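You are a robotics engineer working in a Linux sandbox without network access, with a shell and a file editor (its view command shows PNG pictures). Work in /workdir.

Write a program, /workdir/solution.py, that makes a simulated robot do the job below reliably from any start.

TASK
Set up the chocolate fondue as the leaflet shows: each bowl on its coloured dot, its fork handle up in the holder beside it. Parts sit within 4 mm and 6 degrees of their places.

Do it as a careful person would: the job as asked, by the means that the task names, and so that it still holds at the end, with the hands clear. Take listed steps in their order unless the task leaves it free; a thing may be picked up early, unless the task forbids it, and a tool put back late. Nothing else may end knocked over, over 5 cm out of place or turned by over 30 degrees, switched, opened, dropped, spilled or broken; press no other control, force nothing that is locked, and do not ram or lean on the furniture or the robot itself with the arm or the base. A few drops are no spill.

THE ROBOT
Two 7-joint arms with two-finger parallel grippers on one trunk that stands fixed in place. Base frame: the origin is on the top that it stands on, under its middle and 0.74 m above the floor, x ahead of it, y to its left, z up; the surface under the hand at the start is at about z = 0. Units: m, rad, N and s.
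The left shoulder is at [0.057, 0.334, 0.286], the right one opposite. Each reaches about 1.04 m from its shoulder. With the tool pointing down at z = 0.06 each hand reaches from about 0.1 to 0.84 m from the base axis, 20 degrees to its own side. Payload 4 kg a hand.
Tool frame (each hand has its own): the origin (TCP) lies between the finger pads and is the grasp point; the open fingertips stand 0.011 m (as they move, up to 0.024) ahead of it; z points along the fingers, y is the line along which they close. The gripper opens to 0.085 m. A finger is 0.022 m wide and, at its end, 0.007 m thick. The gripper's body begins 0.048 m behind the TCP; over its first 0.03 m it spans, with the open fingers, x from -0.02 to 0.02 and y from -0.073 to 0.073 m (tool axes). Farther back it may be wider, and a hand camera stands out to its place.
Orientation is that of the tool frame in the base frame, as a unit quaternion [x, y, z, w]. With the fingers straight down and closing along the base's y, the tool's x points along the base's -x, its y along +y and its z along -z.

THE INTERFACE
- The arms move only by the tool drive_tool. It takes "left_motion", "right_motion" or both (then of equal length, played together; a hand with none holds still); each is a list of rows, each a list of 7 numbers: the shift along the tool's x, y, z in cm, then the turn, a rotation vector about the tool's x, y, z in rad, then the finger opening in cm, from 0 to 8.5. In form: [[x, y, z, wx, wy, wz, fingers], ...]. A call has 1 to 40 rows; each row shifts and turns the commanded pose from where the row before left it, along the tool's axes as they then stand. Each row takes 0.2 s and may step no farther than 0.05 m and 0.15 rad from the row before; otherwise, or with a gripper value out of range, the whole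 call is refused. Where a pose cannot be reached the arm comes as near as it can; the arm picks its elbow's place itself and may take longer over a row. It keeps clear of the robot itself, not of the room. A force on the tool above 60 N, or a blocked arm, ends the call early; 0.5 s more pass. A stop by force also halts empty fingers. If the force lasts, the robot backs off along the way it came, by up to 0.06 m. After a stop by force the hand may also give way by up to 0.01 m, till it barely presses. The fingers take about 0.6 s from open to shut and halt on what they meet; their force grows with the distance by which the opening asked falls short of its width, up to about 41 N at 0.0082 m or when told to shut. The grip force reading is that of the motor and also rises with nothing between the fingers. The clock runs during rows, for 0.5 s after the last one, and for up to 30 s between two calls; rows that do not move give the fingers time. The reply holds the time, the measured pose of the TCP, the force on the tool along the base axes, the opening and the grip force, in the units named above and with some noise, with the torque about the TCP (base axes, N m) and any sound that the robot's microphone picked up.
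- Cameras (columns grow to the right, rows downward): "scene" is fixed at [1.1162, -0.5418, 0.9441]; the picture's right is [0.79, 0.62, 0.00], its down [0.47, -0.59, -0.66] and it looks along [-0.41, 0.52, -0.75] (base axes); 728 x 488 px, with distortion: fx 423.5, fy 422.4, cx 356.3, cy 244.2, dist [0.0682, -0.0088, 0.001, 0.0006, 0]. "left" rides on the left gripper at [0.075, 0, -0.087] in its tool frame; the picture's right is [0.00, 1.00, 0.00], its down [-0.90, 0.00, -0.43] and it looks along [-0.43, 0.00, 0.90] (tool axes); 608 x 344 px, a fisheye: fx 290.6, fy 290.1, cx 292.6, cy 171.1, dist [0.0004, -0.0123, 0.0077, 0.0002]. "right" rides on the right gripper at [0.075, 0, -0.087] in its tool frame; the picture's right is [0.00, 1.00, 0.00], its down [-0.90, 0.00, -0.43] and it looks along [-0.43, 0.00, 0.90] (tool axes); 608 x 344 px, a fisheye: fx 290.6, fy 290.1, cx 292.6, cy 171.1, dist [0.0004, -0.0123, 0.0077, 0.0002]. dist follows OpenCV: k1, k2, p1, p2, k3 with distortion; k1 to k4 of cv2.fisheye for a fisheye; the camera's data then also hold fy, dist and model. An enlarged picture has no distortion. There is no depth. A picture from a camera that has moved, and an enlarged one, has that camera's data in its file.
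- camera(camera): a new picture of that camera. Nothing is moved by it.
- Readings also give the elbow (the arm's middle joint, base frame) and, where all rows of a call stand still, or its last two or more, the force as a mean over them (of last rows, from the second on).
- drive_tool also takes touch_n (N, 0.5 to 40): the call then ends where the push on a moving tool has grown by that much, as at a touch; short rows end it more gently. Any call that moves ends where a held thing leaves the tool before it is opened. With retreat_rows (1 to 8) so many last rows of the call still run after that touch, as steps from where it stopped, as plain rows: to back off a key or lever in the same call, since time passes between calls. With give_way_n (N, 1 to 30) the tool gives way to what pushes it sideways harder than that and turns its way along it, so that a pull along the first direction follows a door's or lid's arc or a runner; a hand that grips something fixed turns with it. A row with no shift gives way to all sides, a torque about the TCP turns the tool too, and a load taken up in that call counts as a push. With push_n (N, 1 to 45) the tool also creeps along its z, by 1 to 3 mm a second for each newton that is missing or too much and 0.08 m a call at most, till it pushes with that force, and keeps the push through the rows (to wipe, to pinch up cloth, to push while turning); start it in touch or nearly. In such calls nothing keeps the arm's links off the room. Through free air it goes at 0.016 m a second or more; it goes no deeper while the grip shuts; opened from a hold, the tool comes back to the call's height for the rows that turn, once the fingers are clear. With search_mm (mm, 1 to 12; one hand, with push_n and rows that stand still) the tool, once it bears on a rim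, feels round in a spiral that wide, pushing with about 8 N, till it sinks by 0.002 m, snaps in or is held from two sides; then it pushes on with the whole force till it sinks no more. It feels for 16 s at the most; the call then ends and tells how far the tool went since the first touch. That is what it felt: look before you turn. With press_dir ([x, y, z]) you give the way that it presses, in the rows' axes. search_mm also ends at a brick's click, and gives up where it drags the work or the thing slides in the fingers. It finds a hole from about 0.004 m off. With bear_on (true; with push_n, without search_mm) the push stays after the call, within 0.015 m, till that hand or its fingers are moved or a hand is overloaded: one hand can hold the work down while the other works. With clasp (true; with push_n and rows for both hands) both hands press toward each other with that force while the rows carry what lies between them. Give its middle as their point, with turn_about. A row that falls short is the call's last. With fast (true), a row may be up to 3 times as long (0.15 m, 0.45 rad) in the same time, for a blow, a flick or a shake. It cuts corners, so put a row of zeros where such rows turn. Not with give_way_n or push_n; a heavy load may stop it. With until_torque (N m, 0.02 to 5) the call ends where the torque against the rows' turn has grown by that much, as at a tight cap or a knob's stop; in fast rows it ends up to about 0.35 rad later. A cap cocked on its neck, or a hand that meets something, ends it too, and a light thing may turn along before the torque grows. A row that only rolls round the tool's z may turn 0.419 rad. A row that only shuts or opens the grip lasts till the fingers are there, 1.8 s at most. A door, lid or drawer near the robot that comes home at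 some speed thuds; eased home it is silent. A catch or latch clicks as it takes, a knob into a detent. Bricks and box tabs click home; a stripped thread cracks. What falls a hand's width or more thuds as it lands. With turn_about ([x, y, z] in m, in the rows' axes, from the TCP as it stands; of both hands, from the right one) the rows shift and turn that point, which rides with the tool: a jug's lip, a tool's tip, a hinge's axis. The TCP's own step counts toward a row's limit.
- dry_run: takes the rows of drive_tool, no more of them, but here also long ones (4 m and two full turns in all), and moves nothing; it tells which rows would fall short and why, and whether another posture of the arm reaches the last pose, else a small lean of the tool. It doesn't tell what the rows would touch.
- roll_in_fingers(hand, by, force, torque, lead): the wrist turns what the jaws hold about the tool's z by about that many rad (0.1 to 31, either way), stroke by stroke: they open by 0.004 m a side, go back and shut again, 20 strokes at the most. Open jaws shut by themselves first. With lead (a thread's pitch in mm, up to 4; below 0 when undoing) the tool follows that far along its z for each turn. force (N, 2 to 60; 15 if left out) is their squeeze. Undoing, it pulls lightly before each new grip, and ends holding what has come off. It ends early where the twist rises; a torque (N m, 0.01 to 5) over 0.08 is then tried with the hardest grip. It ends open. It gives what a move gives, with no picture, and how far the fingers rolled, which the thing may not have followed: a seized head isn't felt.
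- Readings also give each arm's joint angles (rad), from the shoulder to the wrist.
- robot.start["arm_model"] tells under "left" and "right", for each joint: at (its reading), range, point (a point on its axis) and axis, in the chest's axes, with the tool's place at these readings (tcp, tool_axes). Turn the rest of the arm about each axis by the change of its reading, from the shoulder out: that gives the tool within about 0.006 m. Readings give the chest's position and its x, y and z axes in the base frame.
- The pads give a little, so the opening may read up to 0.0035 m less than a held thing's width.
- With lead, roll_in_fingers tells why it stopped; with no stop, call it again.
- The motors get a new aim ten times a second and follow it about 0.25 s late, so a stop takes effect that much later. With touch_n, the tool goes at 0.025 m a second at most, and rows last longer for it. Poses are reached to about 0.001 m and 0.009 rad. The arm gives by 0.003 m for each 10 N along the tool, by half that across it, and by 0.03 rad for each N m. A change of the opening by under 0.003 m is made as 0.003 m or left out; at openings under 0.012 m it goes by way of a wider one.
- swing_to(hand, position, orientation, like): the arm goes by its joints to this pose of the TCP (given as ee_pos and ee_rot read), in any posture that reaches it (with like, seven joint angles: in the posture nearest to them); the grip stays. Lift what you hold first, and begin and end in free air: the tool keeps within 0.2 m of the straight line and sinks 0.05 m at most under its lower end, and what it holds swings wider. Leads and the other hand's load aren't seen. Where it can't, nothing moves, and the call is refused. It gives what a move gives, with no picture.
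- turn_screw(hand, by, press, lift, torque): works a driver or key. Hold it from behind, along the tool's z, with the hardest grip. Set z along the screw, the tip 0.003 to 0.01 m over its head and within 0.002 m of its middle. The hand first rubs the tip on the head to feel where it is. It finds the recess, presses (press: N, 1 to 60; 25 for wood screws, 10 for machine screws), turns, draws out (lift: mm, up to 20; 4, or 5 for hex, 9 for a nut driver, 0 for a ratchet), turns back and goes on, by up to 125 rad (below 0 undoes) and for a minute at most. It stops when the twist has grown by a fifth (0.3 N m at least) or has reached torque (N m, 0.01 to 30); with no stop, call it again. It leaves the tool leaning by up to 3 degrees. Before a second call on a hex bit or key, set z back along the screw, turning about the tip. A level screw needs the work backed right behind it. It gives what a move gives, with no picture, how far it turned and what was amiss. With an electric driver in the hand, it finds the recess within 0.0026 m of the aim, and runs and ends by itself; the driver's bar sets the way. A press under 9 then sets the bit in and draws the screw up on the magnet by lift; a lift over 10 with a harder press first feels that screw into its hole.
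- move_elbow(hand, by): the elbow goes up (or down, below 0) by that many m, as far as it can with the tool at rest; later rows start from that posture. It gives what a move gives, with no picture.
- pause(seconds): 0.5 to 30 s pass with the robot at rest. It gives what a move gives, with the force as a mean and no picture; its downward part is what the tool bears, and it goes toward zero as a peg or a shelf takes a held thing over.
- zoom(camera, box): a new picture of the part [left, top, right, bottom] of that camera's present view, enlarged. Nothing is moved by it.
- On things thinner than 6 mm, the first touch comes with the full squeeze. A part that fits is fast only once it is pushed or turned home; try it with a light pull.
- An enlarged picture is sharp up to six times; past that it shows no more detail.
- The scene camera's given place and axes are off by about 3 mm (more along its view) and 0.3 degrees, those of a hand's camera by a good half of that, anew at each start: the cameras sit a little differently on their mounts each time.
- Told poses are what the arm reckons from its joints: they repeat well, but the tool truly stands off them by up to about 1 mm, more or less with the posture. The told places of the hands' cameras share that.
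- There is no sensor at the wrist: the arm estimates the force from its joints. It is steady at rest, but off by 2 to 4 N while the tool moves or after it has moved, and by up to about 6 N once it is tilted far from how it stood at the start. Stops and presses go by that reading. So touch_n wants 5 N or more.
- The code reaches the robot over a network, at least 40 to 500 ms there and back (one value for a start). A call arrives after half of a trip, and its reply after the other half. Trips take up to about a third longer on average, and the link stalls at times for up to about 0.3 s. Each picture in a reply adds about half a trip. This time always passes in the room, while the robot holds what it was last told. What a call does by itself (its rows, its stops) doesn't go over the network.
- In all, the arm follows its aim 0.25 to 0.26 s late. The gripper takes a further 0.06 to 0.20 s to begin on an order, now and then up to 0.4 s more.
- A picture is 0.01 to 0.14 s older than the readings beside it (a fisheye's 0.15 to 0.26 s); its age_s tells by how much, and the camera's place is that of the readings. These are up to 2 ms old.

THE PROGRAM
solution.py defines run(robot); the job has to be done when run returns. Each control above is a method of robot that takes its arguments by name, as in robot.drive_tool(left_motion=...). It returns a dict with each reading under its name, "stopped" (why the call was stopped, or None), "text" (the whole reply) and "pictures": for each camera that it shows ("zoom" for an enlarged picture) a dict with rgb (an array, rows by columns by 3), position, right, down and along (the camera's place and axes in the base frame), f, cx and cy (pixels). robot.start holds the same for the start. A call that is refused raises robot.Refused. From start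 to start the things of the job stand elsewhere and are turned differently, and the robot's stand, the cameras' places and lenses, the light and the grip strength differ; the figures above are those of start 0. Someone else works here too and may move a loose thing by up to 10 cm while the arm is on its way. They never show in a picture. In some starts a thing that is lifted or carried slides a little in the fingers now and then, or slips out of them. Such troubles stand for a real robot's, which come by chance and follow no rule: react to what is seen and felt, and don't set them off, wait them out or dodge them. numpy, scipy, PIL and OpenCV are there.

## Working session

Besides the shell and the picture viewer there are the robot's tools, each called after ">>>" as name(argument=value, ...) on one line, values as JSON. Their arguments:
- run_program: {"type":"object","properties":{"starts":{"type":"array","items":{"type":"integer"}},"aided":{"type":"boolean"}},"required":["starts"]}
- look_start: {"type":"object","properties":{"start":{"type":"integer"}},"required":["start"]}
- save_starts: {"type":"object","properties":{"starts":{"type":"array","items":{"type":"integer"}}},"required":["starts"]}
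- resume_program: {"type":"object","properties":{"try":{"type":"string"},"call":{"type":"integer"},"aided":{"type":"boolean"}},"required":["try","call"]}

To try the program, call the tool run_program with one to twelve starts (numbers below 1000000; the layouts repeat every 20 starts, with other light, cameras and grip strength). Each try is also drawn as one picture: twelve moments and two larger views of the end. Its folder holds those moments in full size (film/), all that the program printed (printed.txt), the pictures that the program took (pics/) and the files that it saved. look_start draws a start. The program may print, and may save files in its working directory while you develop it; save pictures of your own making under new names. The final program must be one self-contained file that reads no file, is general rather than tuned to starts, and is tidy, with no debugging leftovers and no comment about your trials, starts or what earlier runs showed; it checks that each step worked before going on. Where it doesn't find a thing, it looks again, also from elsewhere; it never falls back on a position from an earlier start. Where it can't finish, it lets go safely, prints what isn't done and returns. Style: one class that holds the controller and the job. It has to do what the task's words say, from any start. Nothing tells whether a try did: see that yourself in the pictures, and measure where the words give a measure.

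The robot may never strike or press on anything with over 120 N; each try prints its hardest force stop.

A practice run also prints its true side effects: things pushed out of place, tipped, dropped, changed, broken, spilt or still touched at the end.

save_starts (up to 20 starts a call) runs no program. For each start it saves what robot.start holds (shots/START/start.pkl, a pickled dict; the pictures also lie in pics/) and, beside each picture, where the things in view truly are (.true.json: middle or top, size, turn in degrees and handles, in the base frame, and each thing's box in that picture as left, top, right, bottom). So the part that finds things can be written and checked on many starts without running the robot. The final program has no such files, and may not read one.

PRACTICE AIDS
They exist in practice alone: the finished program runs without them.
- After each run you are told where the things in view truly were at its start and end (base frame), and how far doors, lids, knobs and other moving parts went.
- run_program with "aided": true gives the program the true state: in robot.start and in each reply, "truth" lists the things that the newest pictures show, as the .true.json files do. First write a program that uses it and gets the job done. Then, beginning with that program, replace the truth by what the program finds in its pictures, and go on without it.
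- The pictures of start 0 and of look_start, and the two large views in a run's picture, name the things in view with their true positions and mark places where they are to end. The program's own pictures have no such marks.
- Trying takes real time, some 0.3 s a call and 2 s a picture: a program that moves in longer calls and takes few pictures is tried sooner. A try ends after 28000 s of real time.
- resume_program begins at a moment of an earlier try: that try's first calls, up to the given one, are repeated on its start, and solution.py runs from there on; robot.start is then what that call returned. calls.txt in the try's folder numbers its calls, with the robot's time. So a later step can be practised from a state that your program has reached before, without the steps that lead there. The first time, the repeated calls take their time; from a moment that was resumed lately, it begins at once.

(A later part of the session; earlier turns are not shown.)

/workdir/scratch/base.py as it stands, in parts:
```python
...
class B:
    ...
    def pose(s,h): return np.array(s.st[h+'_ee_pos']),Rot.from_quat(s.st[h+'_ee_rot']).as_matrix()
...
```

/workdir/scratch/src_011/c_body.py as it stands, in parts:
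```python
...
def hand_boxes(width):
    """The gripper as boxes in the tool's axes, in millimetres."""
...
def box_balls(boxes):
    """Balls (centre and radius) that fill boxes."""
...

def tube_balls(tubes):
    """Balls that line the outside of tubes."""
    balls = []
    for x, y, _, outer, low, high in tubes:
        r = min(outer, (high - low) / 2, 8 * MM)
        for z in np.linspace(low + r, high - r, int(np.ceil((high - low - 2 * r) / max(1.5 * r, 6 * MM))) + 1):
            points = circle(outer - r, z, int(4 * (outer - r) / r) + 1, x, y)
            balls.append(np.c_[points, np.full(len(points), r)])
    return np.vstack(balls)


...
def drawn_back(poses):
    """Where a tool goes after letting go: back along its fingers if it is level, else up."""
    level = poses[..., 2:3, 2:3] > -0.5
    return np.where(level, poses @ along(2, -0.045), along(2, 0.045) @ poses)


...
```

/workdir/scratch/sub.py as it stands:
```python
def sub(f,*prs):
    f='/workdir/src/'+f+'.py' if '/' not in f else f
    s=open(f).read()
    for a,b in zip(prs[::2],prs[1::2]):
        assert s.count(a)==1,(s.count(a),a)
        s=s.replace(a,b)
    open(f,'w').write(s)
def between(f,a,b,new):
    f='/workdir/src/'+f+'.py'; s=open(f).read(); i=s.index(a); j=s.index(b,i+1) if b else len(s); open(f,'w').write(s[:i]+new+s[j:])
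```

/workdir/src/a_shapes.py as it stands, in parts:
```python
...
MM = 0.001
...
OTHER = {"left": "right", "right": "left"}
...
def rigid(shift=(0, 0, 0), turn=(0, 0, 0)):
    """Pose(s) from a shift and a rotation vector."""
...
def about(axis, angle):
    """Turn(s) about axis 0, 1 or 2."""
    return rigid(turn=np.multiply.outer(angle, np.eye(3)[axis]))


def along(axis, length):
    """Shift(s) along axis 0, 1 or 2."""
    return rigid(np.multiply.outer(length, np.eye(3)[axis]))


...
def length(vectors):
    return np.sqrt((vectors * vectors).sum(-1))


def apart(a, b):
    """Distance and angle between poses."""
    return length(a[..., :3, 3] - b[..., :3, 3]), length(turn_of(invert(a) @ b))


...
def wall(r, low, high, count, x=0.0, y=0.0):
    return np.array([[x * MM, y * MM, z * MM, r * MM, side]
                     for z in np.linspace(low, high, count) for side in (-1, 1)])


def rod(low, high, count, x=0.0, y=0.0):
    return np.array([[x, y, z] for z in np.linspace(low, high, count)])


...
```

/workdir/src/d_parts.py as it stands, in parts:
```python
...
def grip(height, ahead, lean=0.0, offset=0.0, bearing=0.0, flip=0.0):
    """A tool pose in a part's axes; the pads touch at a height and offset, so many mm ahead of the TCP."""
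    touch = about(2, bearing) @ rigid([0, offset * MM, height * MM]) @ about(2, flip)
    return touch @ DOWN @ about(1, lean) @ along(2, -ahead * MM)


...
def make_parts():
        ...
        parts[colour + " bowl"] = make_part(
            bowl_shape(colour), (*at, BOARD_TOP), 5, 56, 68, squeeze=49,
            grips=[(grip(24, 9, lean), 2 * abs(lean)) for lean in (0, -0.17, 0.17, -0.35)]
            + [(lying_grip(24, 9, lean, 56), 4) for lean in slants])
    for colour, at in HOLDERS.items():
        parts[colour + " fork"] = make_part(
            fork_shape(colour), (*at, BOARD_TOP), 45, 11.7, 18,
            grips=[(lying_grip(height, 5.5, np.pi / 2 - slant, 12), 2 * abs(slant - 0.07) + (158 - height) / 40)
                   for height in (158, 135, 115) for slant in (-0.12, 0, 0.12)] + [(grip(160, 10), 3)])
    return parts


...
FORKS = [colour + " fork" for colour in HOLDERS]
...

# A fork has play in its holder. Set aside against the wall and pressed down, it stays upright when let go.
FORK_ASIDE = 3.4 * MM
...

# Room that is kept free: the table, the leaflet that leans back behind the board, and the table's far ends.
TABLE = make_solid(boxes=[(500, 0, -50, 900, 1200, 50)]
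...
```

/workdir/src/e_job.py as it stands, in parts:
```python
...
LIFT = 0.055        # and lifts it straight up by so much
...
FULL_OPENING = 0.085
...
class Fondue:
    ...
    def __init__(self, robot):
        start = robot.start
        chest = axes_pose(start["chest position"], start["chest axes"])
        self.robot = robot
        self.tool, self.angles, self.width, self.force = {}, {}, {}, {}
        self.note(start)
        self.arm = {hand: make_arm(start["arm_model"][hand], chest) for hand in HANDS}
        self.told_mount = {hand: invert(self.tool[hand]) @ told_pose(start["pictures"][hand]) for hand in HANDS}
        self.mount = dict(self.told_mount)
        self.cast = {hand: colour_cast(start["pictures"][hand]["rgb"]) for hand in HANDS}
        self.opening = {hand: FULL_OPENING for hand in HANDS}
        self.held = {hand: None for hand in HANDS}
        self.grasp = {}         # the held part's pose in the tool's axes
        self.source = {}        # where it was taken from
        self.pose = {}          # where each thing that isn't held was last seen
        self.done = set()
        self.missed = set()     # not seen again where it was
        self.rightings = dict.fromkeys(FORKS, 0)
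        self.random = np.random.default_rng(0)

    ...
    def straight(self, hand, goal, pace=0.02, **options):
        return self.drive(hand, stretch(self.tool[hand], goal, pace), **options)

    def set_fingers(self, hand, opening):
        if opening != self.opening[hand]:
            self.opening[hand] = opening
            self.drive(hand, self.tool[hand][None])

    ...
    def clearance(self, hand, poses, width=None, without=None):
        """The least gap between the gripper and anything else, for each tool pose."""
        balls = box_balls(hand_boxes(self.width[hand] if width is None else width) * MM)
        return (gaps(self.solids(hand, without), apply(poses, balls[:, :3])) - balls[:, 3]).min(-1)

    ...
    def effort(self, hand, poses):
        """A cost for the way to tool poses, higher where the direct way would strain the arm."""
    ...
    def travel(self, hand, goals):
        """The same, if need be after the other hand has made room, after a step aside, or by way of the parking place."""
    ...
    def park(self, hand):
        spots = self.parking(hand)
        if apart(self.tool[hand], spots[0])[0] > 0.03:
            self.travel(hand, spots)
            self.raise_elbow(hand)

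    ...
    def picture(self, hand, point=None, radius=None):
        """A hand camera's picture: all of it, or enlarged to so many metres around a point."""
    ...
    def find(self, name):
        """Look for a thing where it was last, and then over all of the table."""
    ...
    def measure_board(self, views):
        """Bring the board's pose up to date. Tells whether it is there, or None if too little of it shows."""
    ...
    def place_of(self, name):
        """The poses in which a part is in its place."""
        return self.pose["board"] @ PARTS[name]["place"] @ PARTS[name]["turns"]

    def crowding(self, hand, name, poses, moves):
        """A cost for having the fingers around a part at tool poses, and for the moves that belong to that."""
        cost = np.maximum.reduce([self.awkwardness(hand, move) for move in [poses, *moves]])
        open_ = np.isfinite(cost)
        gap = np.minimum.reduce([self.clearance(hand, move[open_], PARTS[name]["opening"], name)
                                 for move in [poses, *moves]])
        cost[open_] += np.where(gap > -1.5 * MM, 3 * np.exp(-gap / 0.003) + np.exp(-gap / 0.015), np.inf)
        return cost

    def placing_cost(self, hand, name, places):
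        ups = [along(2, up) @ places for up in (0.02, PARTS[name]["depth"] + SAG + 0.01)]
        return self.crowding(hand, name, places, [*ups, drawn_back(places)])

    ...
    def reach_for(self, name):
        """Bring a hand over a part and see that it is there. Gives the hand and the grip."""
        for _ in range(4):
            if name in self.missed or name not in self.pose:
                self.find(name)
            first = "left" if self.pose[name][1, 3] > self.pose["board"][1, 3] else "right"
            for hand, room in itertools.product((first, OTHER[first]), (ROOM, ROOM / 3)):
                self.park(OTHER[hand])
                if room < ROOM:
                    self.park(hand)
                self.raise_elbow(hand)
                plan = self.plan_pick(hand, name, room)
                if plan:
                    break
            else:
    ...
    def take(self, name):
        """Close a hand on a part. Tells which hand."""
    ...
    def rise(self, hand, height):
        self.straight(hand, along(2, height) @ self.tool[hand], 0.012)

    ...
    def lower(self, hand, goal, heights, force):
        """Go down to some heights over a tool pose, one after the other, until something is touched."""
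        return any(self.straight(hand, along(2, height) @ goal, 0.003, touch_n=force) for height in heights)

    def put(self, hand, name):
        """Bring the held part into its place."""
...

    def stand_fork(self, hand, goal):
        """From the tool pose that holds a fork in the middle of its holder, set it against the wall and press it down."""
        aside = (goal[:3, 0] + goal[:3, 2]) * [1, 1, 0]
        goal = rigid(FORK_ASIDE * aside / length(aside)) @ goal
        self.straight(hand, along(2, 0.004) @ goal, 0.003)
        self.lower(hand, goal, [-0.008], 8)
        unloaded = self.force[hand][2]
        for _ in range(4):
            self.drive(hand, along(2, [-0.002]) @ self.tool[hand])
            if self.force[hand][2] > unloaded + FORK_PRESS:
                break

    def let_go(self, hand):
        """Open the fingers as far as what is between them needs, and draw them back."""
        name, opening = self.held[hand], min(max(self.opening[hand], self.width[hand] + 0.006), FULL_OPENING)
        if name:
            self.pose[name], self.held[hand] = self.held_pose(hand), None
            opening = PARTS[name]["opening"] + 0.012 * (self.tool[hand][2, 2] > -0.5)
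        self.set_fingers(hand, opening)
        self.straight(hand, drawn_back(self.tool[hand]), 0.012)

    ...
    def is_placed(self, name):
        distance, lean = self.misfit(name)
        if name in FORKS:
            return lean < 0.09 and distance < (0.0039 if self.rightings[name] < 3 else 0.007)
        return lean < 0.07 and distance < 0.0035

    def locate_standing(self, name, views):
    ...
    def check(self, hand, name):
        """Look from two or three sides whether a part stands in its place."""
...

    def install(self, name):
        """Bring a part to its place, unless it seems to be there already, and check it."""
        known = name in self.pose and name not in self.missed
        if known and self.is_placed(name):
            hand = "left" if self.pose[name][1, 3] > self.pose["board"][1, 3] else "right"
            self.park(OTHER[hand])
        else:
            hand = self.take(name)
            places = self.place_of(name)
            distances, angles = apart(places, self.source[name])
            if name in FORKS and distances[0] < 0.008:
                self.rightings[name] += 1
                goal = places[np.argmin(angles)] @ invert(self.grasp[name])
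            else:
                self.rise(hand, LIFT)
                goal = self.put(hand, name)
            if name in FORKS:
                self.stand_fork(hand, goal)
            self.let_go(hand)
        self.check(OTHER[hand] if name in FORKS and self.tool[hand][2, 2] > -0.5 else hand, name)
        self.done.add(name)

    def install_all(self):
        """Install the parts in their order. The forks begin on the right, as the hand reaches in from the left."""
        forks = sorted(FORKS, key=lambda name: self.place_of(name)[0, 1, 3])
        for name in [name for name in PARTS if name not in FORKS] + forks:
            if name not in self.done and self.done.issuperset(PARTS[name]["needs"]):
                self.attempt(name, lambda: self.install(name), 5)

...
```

>>> resume_program(try="011_start1", call=267, aided=true)

```text
start 1: the program ran to its end; ended at 756 s after 180 calls; force stops 0; side effects: fd fork red is still touched; picture: runs/024_start1/film.png
truly, at the start (base frame, m): fondue board middle [0.48, -0.01, 0.032], turned 90.0 degrees; black leg middle [0.655, -0.308, 0.049], turned 92.0 degrees; black leg middle [0.654, -0.261, 0.049], turned 92.0 degrees; black leg middle [0.653, -0.214, 0.049], turned 92.0 degrees; pink tealight middle [0.536, -0.4, 0.013], turned 50.0 degrees; pot ring middle [0.533, -0.261, 0.01], turned -168.0 degrees; fondue pot middle [0.625, -0.397, 0.036], turned 92.0 degrees; red dip bowl middle [0.635, 0.431, 0.023], turned 88.0 degrees; red fondue fork middle [0.559, 0.292, 0.023], turned 88.0 degrees; green dip bowl middle [0.589, 0.369, 0.023], turned 88.0 degrees; green fondue fork middle [0.556, 0.232, 0.023], turned 88.0 degrees; yellow dip bowl middle [0.542, 0.435, 0.023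], turned 88.0 degrees; yellow fondue fork middle [0.56, 0.322, 0.023], turned 88.0 degrees; blue dip bowl middle [0.497, 0.373, 0.023], turned 88.0 degrees; blue fondue fork middle [0.558, 0.262, 0.023], turned 88.0 degrees; fondue set leaflet middle [0.204, -0.058, 0.133], turned 90.0 degrees
truly, at the end (base frame, m): fondue board middle [0.48, -0.01, 0.032], turned 90.0 degrees; black leg middle [0.508, 0.038, 0.062], turned 92.0 degrees; black leg middle [0.508, -0.058, 0.062], turned 92.0 degrees; pink tealight middle [0.481, -0.01, 0.026], turned 50.0 degrees; pot ring middle [0.484, -0.017, 0.098], turned -150.0 degrees; fondue pot middle [0.479, -0.009, 0.105], turned 90.0 degrees; red dip bowl middle [0.521, -0.122, 0.036], turned 147.0 degrees; red fondue fork middle [0.557, -0.079, 0.108], turned 109.0 degrees; green dip bowl middle [0.441, -0.122, 0.036], turned 88.0 degrees; green fondue fork middle [0.556, 0.233, 0.023], turned 88.0 degrees; yellow dip bowl middle [0.44, 0.102, 0.036], turned 58.0 degrees; yellow fondue fork middle [0.559, 0.322, 0.023], turned 88.0 degrees; blue dip bowl middle [0.52, 0.103, 0.036], turned 73.0 degrees; blue fondue fork middle [0.557, 0.263, 0.023], turned 88.0 degrees; pot tray middle [0.578, -0.323, 0.013], turned 92.0 degrees; fondue set leaflet middle [0.198, -0.058, 0.133], turned 89.0 degrees
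(0.7, 4, 0) leaning [-8.  2.] (7, 107.0) pushed [ 2. -0.] 1 free [ 2. -0.] (1, 108.0)
(0.7, 4, -1.5) leaning [-8.  1.] (6, 106.0) pushed [ 2. -0.] 1 free [ 2. -0.] (1, 110.0)
(0.7, 4, 1.5) leaning [-8.  1.] (6, 108.0) pushed [ 3. -1.] 1 free [ 3. -1.] (1, 110.0)
(0.7, 6, 0) leaning [-8.  1.] (6, 106.0) pushed [ 3. -1.] 1 free [ 3. -1.] (1, 108.0)
(0.7, 6, -1.5) leaning [-8.  1.] (6, 107.0) pushed [4. 0.] 2 free [4. 0.] (2, 111.0)
(0.7, 6, 1.5) leaning [-8. -0.] (7, 110.0) pushed [ 8. -1.] 7 free [ 8. -2.] (7, 111.0)
(0, 4, 0) leaning [-8. -0.] (7, 111.0) pushed [ 3. -1.] 1 free [ 3. -1.] (1, 112.0)
(0, 4, -1.5) leaning [-8.  1.] (7, 109.0) pushed [ 3. -1.] 1 free [ 3. -1.] (1, 109.0)
(0, 4, 1.5) leaning [-8.  1.] (7, 111.0) pushed [ 3. -1.] 2 free [ 3. -1.] (2, 114.0)
(0, 6, 0) leaning [-8. -0.] (7, 111.0) pushed [ 3. -1.] 2 free [ 3. -1.] (2, 113.0)
(0, 6, -1.5) leaning [-8.  1.] (6, 109.0) pushed [ 4. -1.] 2 free [ 4. -1.] (2, 112.0)
(0, 6, 1.5) leaning [-8.  1.] (6, 108.0) pushed [ 4. -1.] 2 free [ 4. -1.] (2, 109.0)
```

```bash
cd /workdir && sed -n 478,500p runs/019_start2/log.txt | cut -c1-170; cat scratch/kin.py
```

```text
 541.1 #276  placed red fork False 8.7mm 7.1deg TRUE 7.3mm 7deg
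 541.1 #276 TAKE red fork
 552.3 #277    drive l 37  [419.0, 420.0, 300.0] err [-1.0, -0.5, 0.4] 0.002 w30.3 F [1.7, 0.7, -0.3] [-0.6, 0.2, -0.5, 1.7, 0.1, 1.3, 1.7]
 552.3 #277    elbow left [-0.64, 0.2, -0.47, 1.69, 0.09, 1.28, 1.72]
 552.3 #277    elbow right [0.74, 0.12, 0.44, 2.0, -0.55, 0.53, -2.34]
 552.3 #277  plan right red fork 0.3s ('lean', 0.0, 'x', [-0.53, -0.84, -0.12])
 555.1 #278    drive r 10  [563.0, -60.0, 257.0] err [0.7, 0.0, -0.5] 0.003 w85.3 F [0.9, 1.4, 1.6] 
 555.1 #279   m145 red fork [59] e0.77 p0.28 s0.94 d [0.1, 0.4, -0.0] [-0.0, -0.0, -0.0] err[-1.0, -0.6, 1.2] tilt 7
 558.1 #280    drive r 10  [568.0, -55.0, 221.0] err [-0.7, 0.7, 0.2] 0.004 w85.3 F [0.6, 2.6, -0.4] 
 560.9 #282    drive r 10  [528.0, 20.0, 204.0] err [-0.0, -0.2, -0.4] 0.008 w85.3 F [-1.2, 2.7, -0.1] 
 560.9 #283   m146 red fork [60, 61] e0.00 p0.34 s0.00 d [-0.0, 0.0, -0.0] [-0.0, 0.0, -0.0] err[-24.4, 123.5, -94.1] tilt 7
 560.9 #283   m147 red fork [60, 61] e0.57 p0.13 s0.46 d [-13.8, 3.2, 1.9] [-0.2, 0.0, -3.0] err[-80.5, -81.0, -92.5] tilt 7
 560.9 #283   m148 red fork [60, 61] e0.00 p0.34 s0.00 d [0.0, 0.0, 0.0] [0.0, -0.0, 0.0] err[-39.7, 14.4, -94.2] tilt 7
 560.9 #283   m149 red fork [60, 61] e0.00 p0.22 s0.00 d [0.0, 0.0, -0.0] [-0.0, -0.0, 0.0] err[-4.3, 31.4, -94.1] tilt 7
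 560.9 #283   m150 red fork [60, 61] e0.33 p0.43 s0.98 d [-4.8, 0.5, 0.5] [-0.2, -0.0, 1.6] err[-25.4, 115.7, -78.3] tilt 7
 560.9 #283   m151 red fork [60, 61] e0.39 p0.39 s0.61 d [-0.5, -0.1, 0.2] [-0.0, -0.0, 0.1] err[-37.0, 13.6, -78.5] tilt 7
 560.9 #283   m152 red fork [60, 61] e0.35 p0.07 s0.87 d [-12.1, 2.6, 3.1] [-0.3, 0.0, -2.1] err[-76.2, -81.9, -76.3] tilt 7
 560.9 #283   m153 red fork [60, 61] e0.29 p0.24 s0.76 d [3.7, 0.2, 0.1] [0.1, -0.0, 0.2] err[-4.9, 10.2, -79.1] tilt 7
 560.9 #283   m154 red fork [60, 61] e0.29 p0.26 s0.37 d [3.0, -3.2, 2.6] [-0.2, -0.1, -0.8] err[10.6, -10.3, -91.2] tilt 7
 560.9 #283   m155 red fork [60, 61] e0.43 p0.07 s0.62 d [0.2, -0.4, -2.9] [0.1, 0.3, 0.9] err[94.6, -102.9, -96.3] tilt 7
 560.9 #283   m156 red fork [60, 61] e0.26 p0.28 s0.40 d [-0.3, 0.6, 0.6] [-0.1, -0.1, 0.1] err[8.8, -79.5, -93.7] tilt 7
 560.9 #283   m157 red fork [60, 61] e0.68 p0.01 s0.46 d [0.0, 4.1, 1.2] [-0.0, 0.2, -0.7] err[-88.6, -67.1, -93.0] tilt 7
 560.9 #283   m158 red fork [60, 61] e0.42 p0.09 s0.94 d [4.5, -1.2, -1.9] [0.0, 0.1, 1.2] err[96.6, -100.3, -80.7] tilt 7
"""kinematic dry harness: python3 kin.py START [v]"""
import sys,json,pickle,time
exec(''.join(open(f'/workdir/src/{n}.py').read() for n in ['a_shapes','b_vision','c_body','d_parts','e_job']))
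def layout(n):
    T=json.load(open(f'/workdir/shots/{n}/pics/000_scene.true.json'))['things']; P={}; k=0
    for t in T:
        nm=t['name']; c=np.array(t['centre']); yaw=np.radians(t['yaw']-90); z=t['foot_top_z'][0]
        if 'board' in nm: P['board']=rigid([*c[:2],0],[0,0,yaw])
        elif 'leg' in nm: k+=1; P[f'leg {k}']=rigid([*c[:2],z]); ly=yaw
        elif 'tealight' in nm: P['tealight']=rigid([*c[:2],z])
        elif 'ring' in nm: P['ring']=rigid([*c[:2],z],[0,0,yaw])@along(0,0.0073)
        elif 'fondue pot' in nm: P['pot']=rigid([*c[:2],z])
        elif 'bowl' in nm: P[nm.split()[0]+' bowl']=rigid([*c[:2],z])
        elif 'fork' in nm: P[nm.split()[0]+' fork']=rigid(c,[0,0,yaw])@about(1,np.pi/2)@along(2,-0.0855); fy=yaw
    P['pot tray']=rigid([*np.mean([P[f'leg {i}'][:2,3] for i in (1,2,3)],0),0],[0,0,ly])@rigid([-.0775,-.059,0])
    P['fork tray']=rigid([*np.mean([P[f][:2,3] for f in FORKS],0),0],[0,0,fy])@rigid([.088,.066,0])
    return P
class R:
    class Refused(Exception): pass
class Kin(Fondue):
    def __init__(s,n,verbose=False):
        r=R(); r.start=pickle.load(open(f'/workdir/shots/{n}/start.pkl','rb')); super().__init__(r); s.true=layout(n); s.rows=0; s.v=verbose; s.notes=[]; s.carried={}
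        for h in HANDS: s.tool[h]=forward(s.arm[h],s.angles[h][None])[0][0]
    def log(s,*a):
        if s.v: print(*a)
    def drive(s,hand,path,**o):
        name=s.held[hand]; stop=None; t0=s.tool[hand]
        if name and o.get('touch_n'):
            floor=(s.place_of(name)[0] if length((path[-1]@s.grasp[name])[:2,3]-s.place_of(name)[0][:2,3])<.01 else s.source[name])[2,3]
            low=(path@s.grasp[name])[:,2,3]<floor
            if low.any(): i=np.argmax(low); path=path[:i+1].copy(); path[-1,2,3]+=floor-(path[-1]@s.grasp[name])[2,3]; stop='touch'
        tr=follow(s.arm[hand],s.angles[hand],path,0.0); s.rows+=len(path)+3
        if tr is None: s.notes.append(f'CANNOT FOLLOW {hand} {name} {np.round(path[-1][:3,3],3)} {np.round(s.angles[hand],2)}'); tr=[s.angles[hand]]
        s.angles[hand]=tr[-1]; s.tool[hand]=path[-1]
        s.width[hand]=s.opening[hand] if not name else PARTS[name]['width']
        if s.gripping and s.opening[hand]==PARTS[s.gripping]['squeeze']: s.width[hand]=PARTS[s.gripping]['width']
        st=apart(np.concatenate([t0[None],path[:-1]]),path)
        if st[0].max()>.05 or st[1].max()>.15: s.notes.append(f'STEP {st[0].max():.3f} {st[1].max():.3f}')
        if name and len(path)==1 and path[0][2,3]<t0[2,3]-.001: s.tool[hand]=t0
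        if name: s.true[name]=s.held_pose(hand); s.carried[name]=max(s.carried.get(name,0),(path@s.grasp[name])[:,2,3].max())
        if len(path)>8: s.log('   drive',hand,len(path),np.round(path[-1][:3,3],3),np.round(tr[-1],1))
        return stop
    gripping=None
    def take(s,name):
        s.gripping=name; s.log('PICK',name)
        try: return super().take(name)
        finally: s.gripping=None
    def raise_elbow(s,hand):
        if abs(s.angles[hand][2])<=.5: return
        arm=s.arm[hand]; q=s.angles[hand].copy()
        for _ in range(150):
            tool,pts,ax=(p[0] for p in forward(arm,q[None])); J=np.c_[np.cross(ax,tool[:3,3]-pts),.3*ax]; n=np.linalg.svd(J.T)[2][-1]
            dz=sum(n[j]*np.cross(ax[j],pts[3]-pts[j])[2] for j in range(3))
            if abs(dz)<.01: break
            t=follow(arm,q+.02*np.sign(dz)*n,s.tool[hand][None])
            if t is None: break
            q=t[-1]
        s.angles[hand]=q; s.rows+=10; s.log('   elbow',hand,np.round(q,1))
    def picture(s,hand,point=None,radius=None): return dict(hand=hand,pose=s.tool[hand]@s.mount[hand])
    def measure(s,name,views,guess,spread,pivot=None): return dict(pose=s.true[name],edge=.9,paint=.9,shown=.9,score=1.3)
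    def spot(s,name,views,point,heights,lying=False):
        if abs(middle_of(SHAPES[name],s.true[name])-point)[:2].max()>.22: return False
        if name=='board': s.move_board(s.true[name])
        s.pose[name]=s.true[name]; s.missed.discard(name); return True
    def route(s,hand,goal,room=ROOM):
        r=super().route(hand,goal,room)
        if r and room<ROOM: s.notes.append(f'tight {hand} {s.held[hand]} {s.gripping}')
        return r
    def take_way(s,hand,goals):
        r=super().take_way(hand,goals)
        if r is None: s.notes.append(f'noway {hand} {s.held[hand]} {len(goals)}')
        return r
    def put(s,hand,name):
        s.log('PUT',hand,name); s.hands=getattr(s,'hands','')+hand[0]; return super().put(hand,name)
def fit_mount(views,boards): return boards[0],np.eye(4)
def one(n,v=False):
    import io,contextlib
    t=time.time(); k=Kin(n,v); out=io.StringIO()
    with contextlib.redirect_stdout(sys.stdout if v else out): k.work()
    return f"{n} board {np.round(k.true['board'][:2,3],2)} {k.hands} sim {k.rows*.2:.0f}s cpu {time.time()-t:.0f}s top {[int(z*1000) for z in k.carried.values()]} {out.getvalue().strip()[-400:]!r} {k.notes[:8]}"
if __name__=='__main__':
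    if len(sys.argv)>1: print(one(int(sys.argv[1]),len(sys.argv)>2))
    else:
        from multiprocessing import Pool
        for r in Pool().imap(one,[n for n in range(20) if n not in (3,8)]): print(r,flush=True)
```

View /workdir/runs/024_start1/film.png

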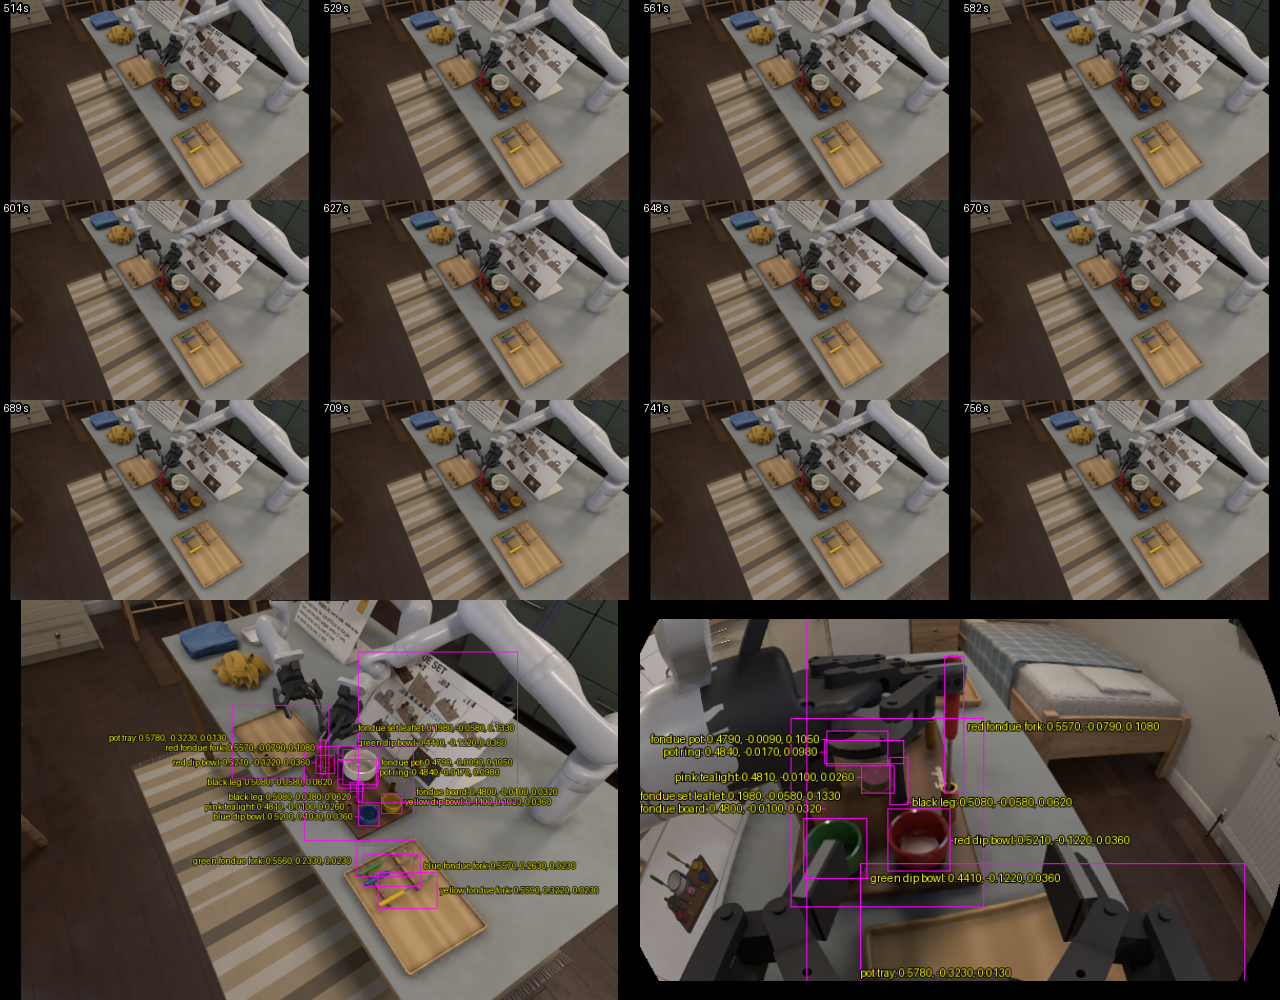

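```bash
cd /workdir && cp -r src src_024 && cat > scratch/ed.py <<'E'
from sub import *
sub('a_shapes','''def apart(a, b):''','''def heading(direction):
    """A direction laid flat, with length 1."""
    flat = direction * [1, 1, 0]
    return flat / (length(flat)[..., None] + 1e-12)


def apart(a, b):''')
sub('c_body','''def tube_balls(tubes):''','''def hand_balls(width):
    """Balls that fill the gripper and the wrist behind it."""
    return np.vstack([box_balls(hand_boxes(width)), np.c_[rod(-205, -325, 5), np.full(5, 45)]]) * MM


def tube_balls(tubes):''',
'''    return np.where(level, poses @ along(2, -0.045), along(2, 0.045) @ poses)''',
'''    return np.where(level, poses @ along(2, -0.03), along(2, 0.045) @ poses)''')
sub('d_parts','''for slant in (-0.12, 0, 0.12)] + [(grip(160, 10), 3)])''','''for slant in (-0.12, 0, 0.12)])''')
between('d_parts','# A fork has play','# Room that is kept','''# A fork has play in its holder. Left alone, it leans by 7 degrees toward a flat side of its head, with its
# foot against the opposite wall. Eased over to that wall, it stays upright.
FORK_FACING = -0.26     # the flat side's heading, from that of the fingers that took the fork from its rests
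FORK_LEANING = 17 * MM  # how far the handle stands from the holder's axis when it leans
FORK_UPRIGHT = 4 * MM   # and how far to the other side it is eased

''')
sub('d_parts','''# Room that is kept''','''
def fork_moves(goals, feet):
    """From tool poses that hold a fork upright: where it is let go leaning, and where the push begins and ends."""
    ahead = heading(goals[..., :3, 2])
    facing = ahead @ about(2, FORK_FACING)[:3, :3].T
    leaning = rigid(feet + 1.5 * MM * ahead, 0.087 * np.cross(ahead, [0, 0, 1])) @ rigid(-feet) @ goals
    behind = rigid(-11.5 * MM * ahead + [0, 0, -4 * MM]) @ goals
    return leaning, rigid(-(FORK_LEANING + 7 * MM) * facing) @ behind, rigid(FORK_UPRIGHT * facing) @ behind


# Room that is kept''')
sub('e_job','''        balls = box_balls(hand_boxes(self.width[hand] if width is None else width) * MM)''','''        balls = hand_balls(self.width[hand] if width is None else width)''',
'''        self.rightings = dict.fromkeys(FORKS, 0)
''','''        self.facing = {}        # the heading of a flat side of each standing fork's head
        self.rightings = dict.fromkeys(FORKS, 0)
''',
'''        return self.crowding(hand, name, places, [*ups, drawn_back(places)])''',
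'''        if name in FORKS:
            leaning, behind, _ = fork_moves(places, self.place_of(name)[0, :3, 3])
            return self.crowding(hand, name, places, [*ups, leaning, drawn_back(leaning), behind])
        return self.crowding(hand, name, places, [*ups, drawn_back(places)])''',
'''            first = "left" if self.pose[name][1, 3] > self.pose["board"][1, 3] else "right"
''','''            first = self.nearer_hand(name)
''',
'''    def crowding(self''','''    def nearer_hand(self, name):
        return "left" if self.pose[name][1, 3] > self.pose["board"][1, 3] else "right"

    def crowding(self''')
between('e_job','    def stand_fork','    def let_go','''    def stand_fork(self, hand, name, goal):
        """Let a fork go so that it leans toward the hand, and ease it upright with the shut fingertips."""
        leaning, behind, upright = fork_moves(goal, (goal @ self.grasp[name])[:3, 3])
        self.straight(hand, along(2, 0.004) @ leaning, 0.003)
        self.lower(hand, leaning, [-0.008], 8)
        self.let_go(hand)
        self.facing[name] = heading(upright[:3, 3] - behind[:3, 3])
        self.straight(hand, behind, 0.01)
        self.set_fingers(hand, 0)
        self.straight(hand, upright, 0.003)
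        self.pose[name] = self.place_of(name)[0]
        self.straight(hand, drawn_back(upright), 0.01)

    def right_fork(self, name):
        """Ease a fork that leans in its holder upright with the insides of the open fingers. Tells which hand."""
        self.rightings[name] += 1
        lean = self.pose[name][:3, 2] * [1, 1, 0]
        if length(lean) > 0.1 or name not in self.facing:
            self.facing[name] = heading(lean)
        way = self.facing[name] * (-1 if self.facing[name] @ lean > 0 else 1)
        bearing, play = np.arctan2(way[1], way[0]) + np.pi / 2, 9 * MM
        grips = np.array([grip(160, 12, tilt, 0, bearing, flip) for tilt in np.arange(-4, 5) * 0.3 for flip in (0, np.pi)])
        around = rigid(self.pose[name][:3, 3] + 0.16 * lean) @ grips
        for hand in (self.nearer_hand(name), OTHER[self.nearer_hand(name)]):
            self.park(OTHER[hand])
            hovers = around @ along(2, -0.045)
            ends = rigid(self.place_of(name)[0, :3, 3] + np.array([-0.025, 0.013])[:, None, None] * way) @ grips
            cost = self.crowding(hand, name, around, [hovers, *ends]) + self.effort(hand, hovers)
            order = np.argsort(cost)[:min(8, np.isfinite(cost).sum())]
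            if len(order):
                break
        choice = order[self.travel(hand, hovers[order])]
        self.set_fingers(hand, FULL_OPENING)
        if self.measure_board([self.picture(hand, self.place_of(name)[0, :3, 3] + [0, 0, 0.03], 0.13)]) is False:
            raise RuntimeError("the board is not where it was")
        self.set_fingers(hand, 0.012 + 2 * play)
        if self.straight(hand, around[choice], 0.005, touch_n=7):
            raise RuntimeError(f"the fingers don't go around the {name}")
        for shift in (1.5 * MM - FORK_LEANING - play, FORK_UPRIGHT + play, FORK_UPRIGHT):
            self.straight(hand, rigid(self.place_of(name)[0, :3, 3] + shift * way) @ grips[choice], 0.003)
        self.pose[name] = self.place_of(name)[0]
        self.straight(hand, self.tool[hand] @ along(2, -0.045), 0.01)
        return hand

''')
between('e_job','    def install(self','    def install_all','''    def install(self, name):
        """Bring a part to its place, unless it seems to be there already, and check it."""
        if name in self.missed or name not in self.pose:
            self.find(name)
        if self.is_placed(name):
            hand = self.nearer_hand(name)
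            self.park(OTHER[hand])
        elif name in FORKS and apart(self.place_of(name)[0], self.pose[name])[0] < 0.008:
            hand = self.right_fork(name)
        else:
            hand = self.take(name)
            self.rise(hand, LIFT)
            goal = self.put(hand, name)
            if name in FORKS:
                self.stand_fork(hand, name, goal)
                hand = OTHER[hand]
            else:
                self.let_go(hand)
        self.check(hand, name)
        self.done.add(name)

''')
E
cd scratch && python3 ed.py && grep -n "def spot" -A24 ../src/e_job.py | head -5
```

```text
283:    def spot(self, name, views, point, heights, lying=False):
284-        """Search the pictures for a thing around a point. Tells whether it is there, and notes its pose."""
285-        shape, finds = SHAPES[name], []
286-        rests = [] if name in FORKS else [(np.eye(4), 1 if shape["round"] else 72)]
287-        if not rests or lying and name != "ring":
```

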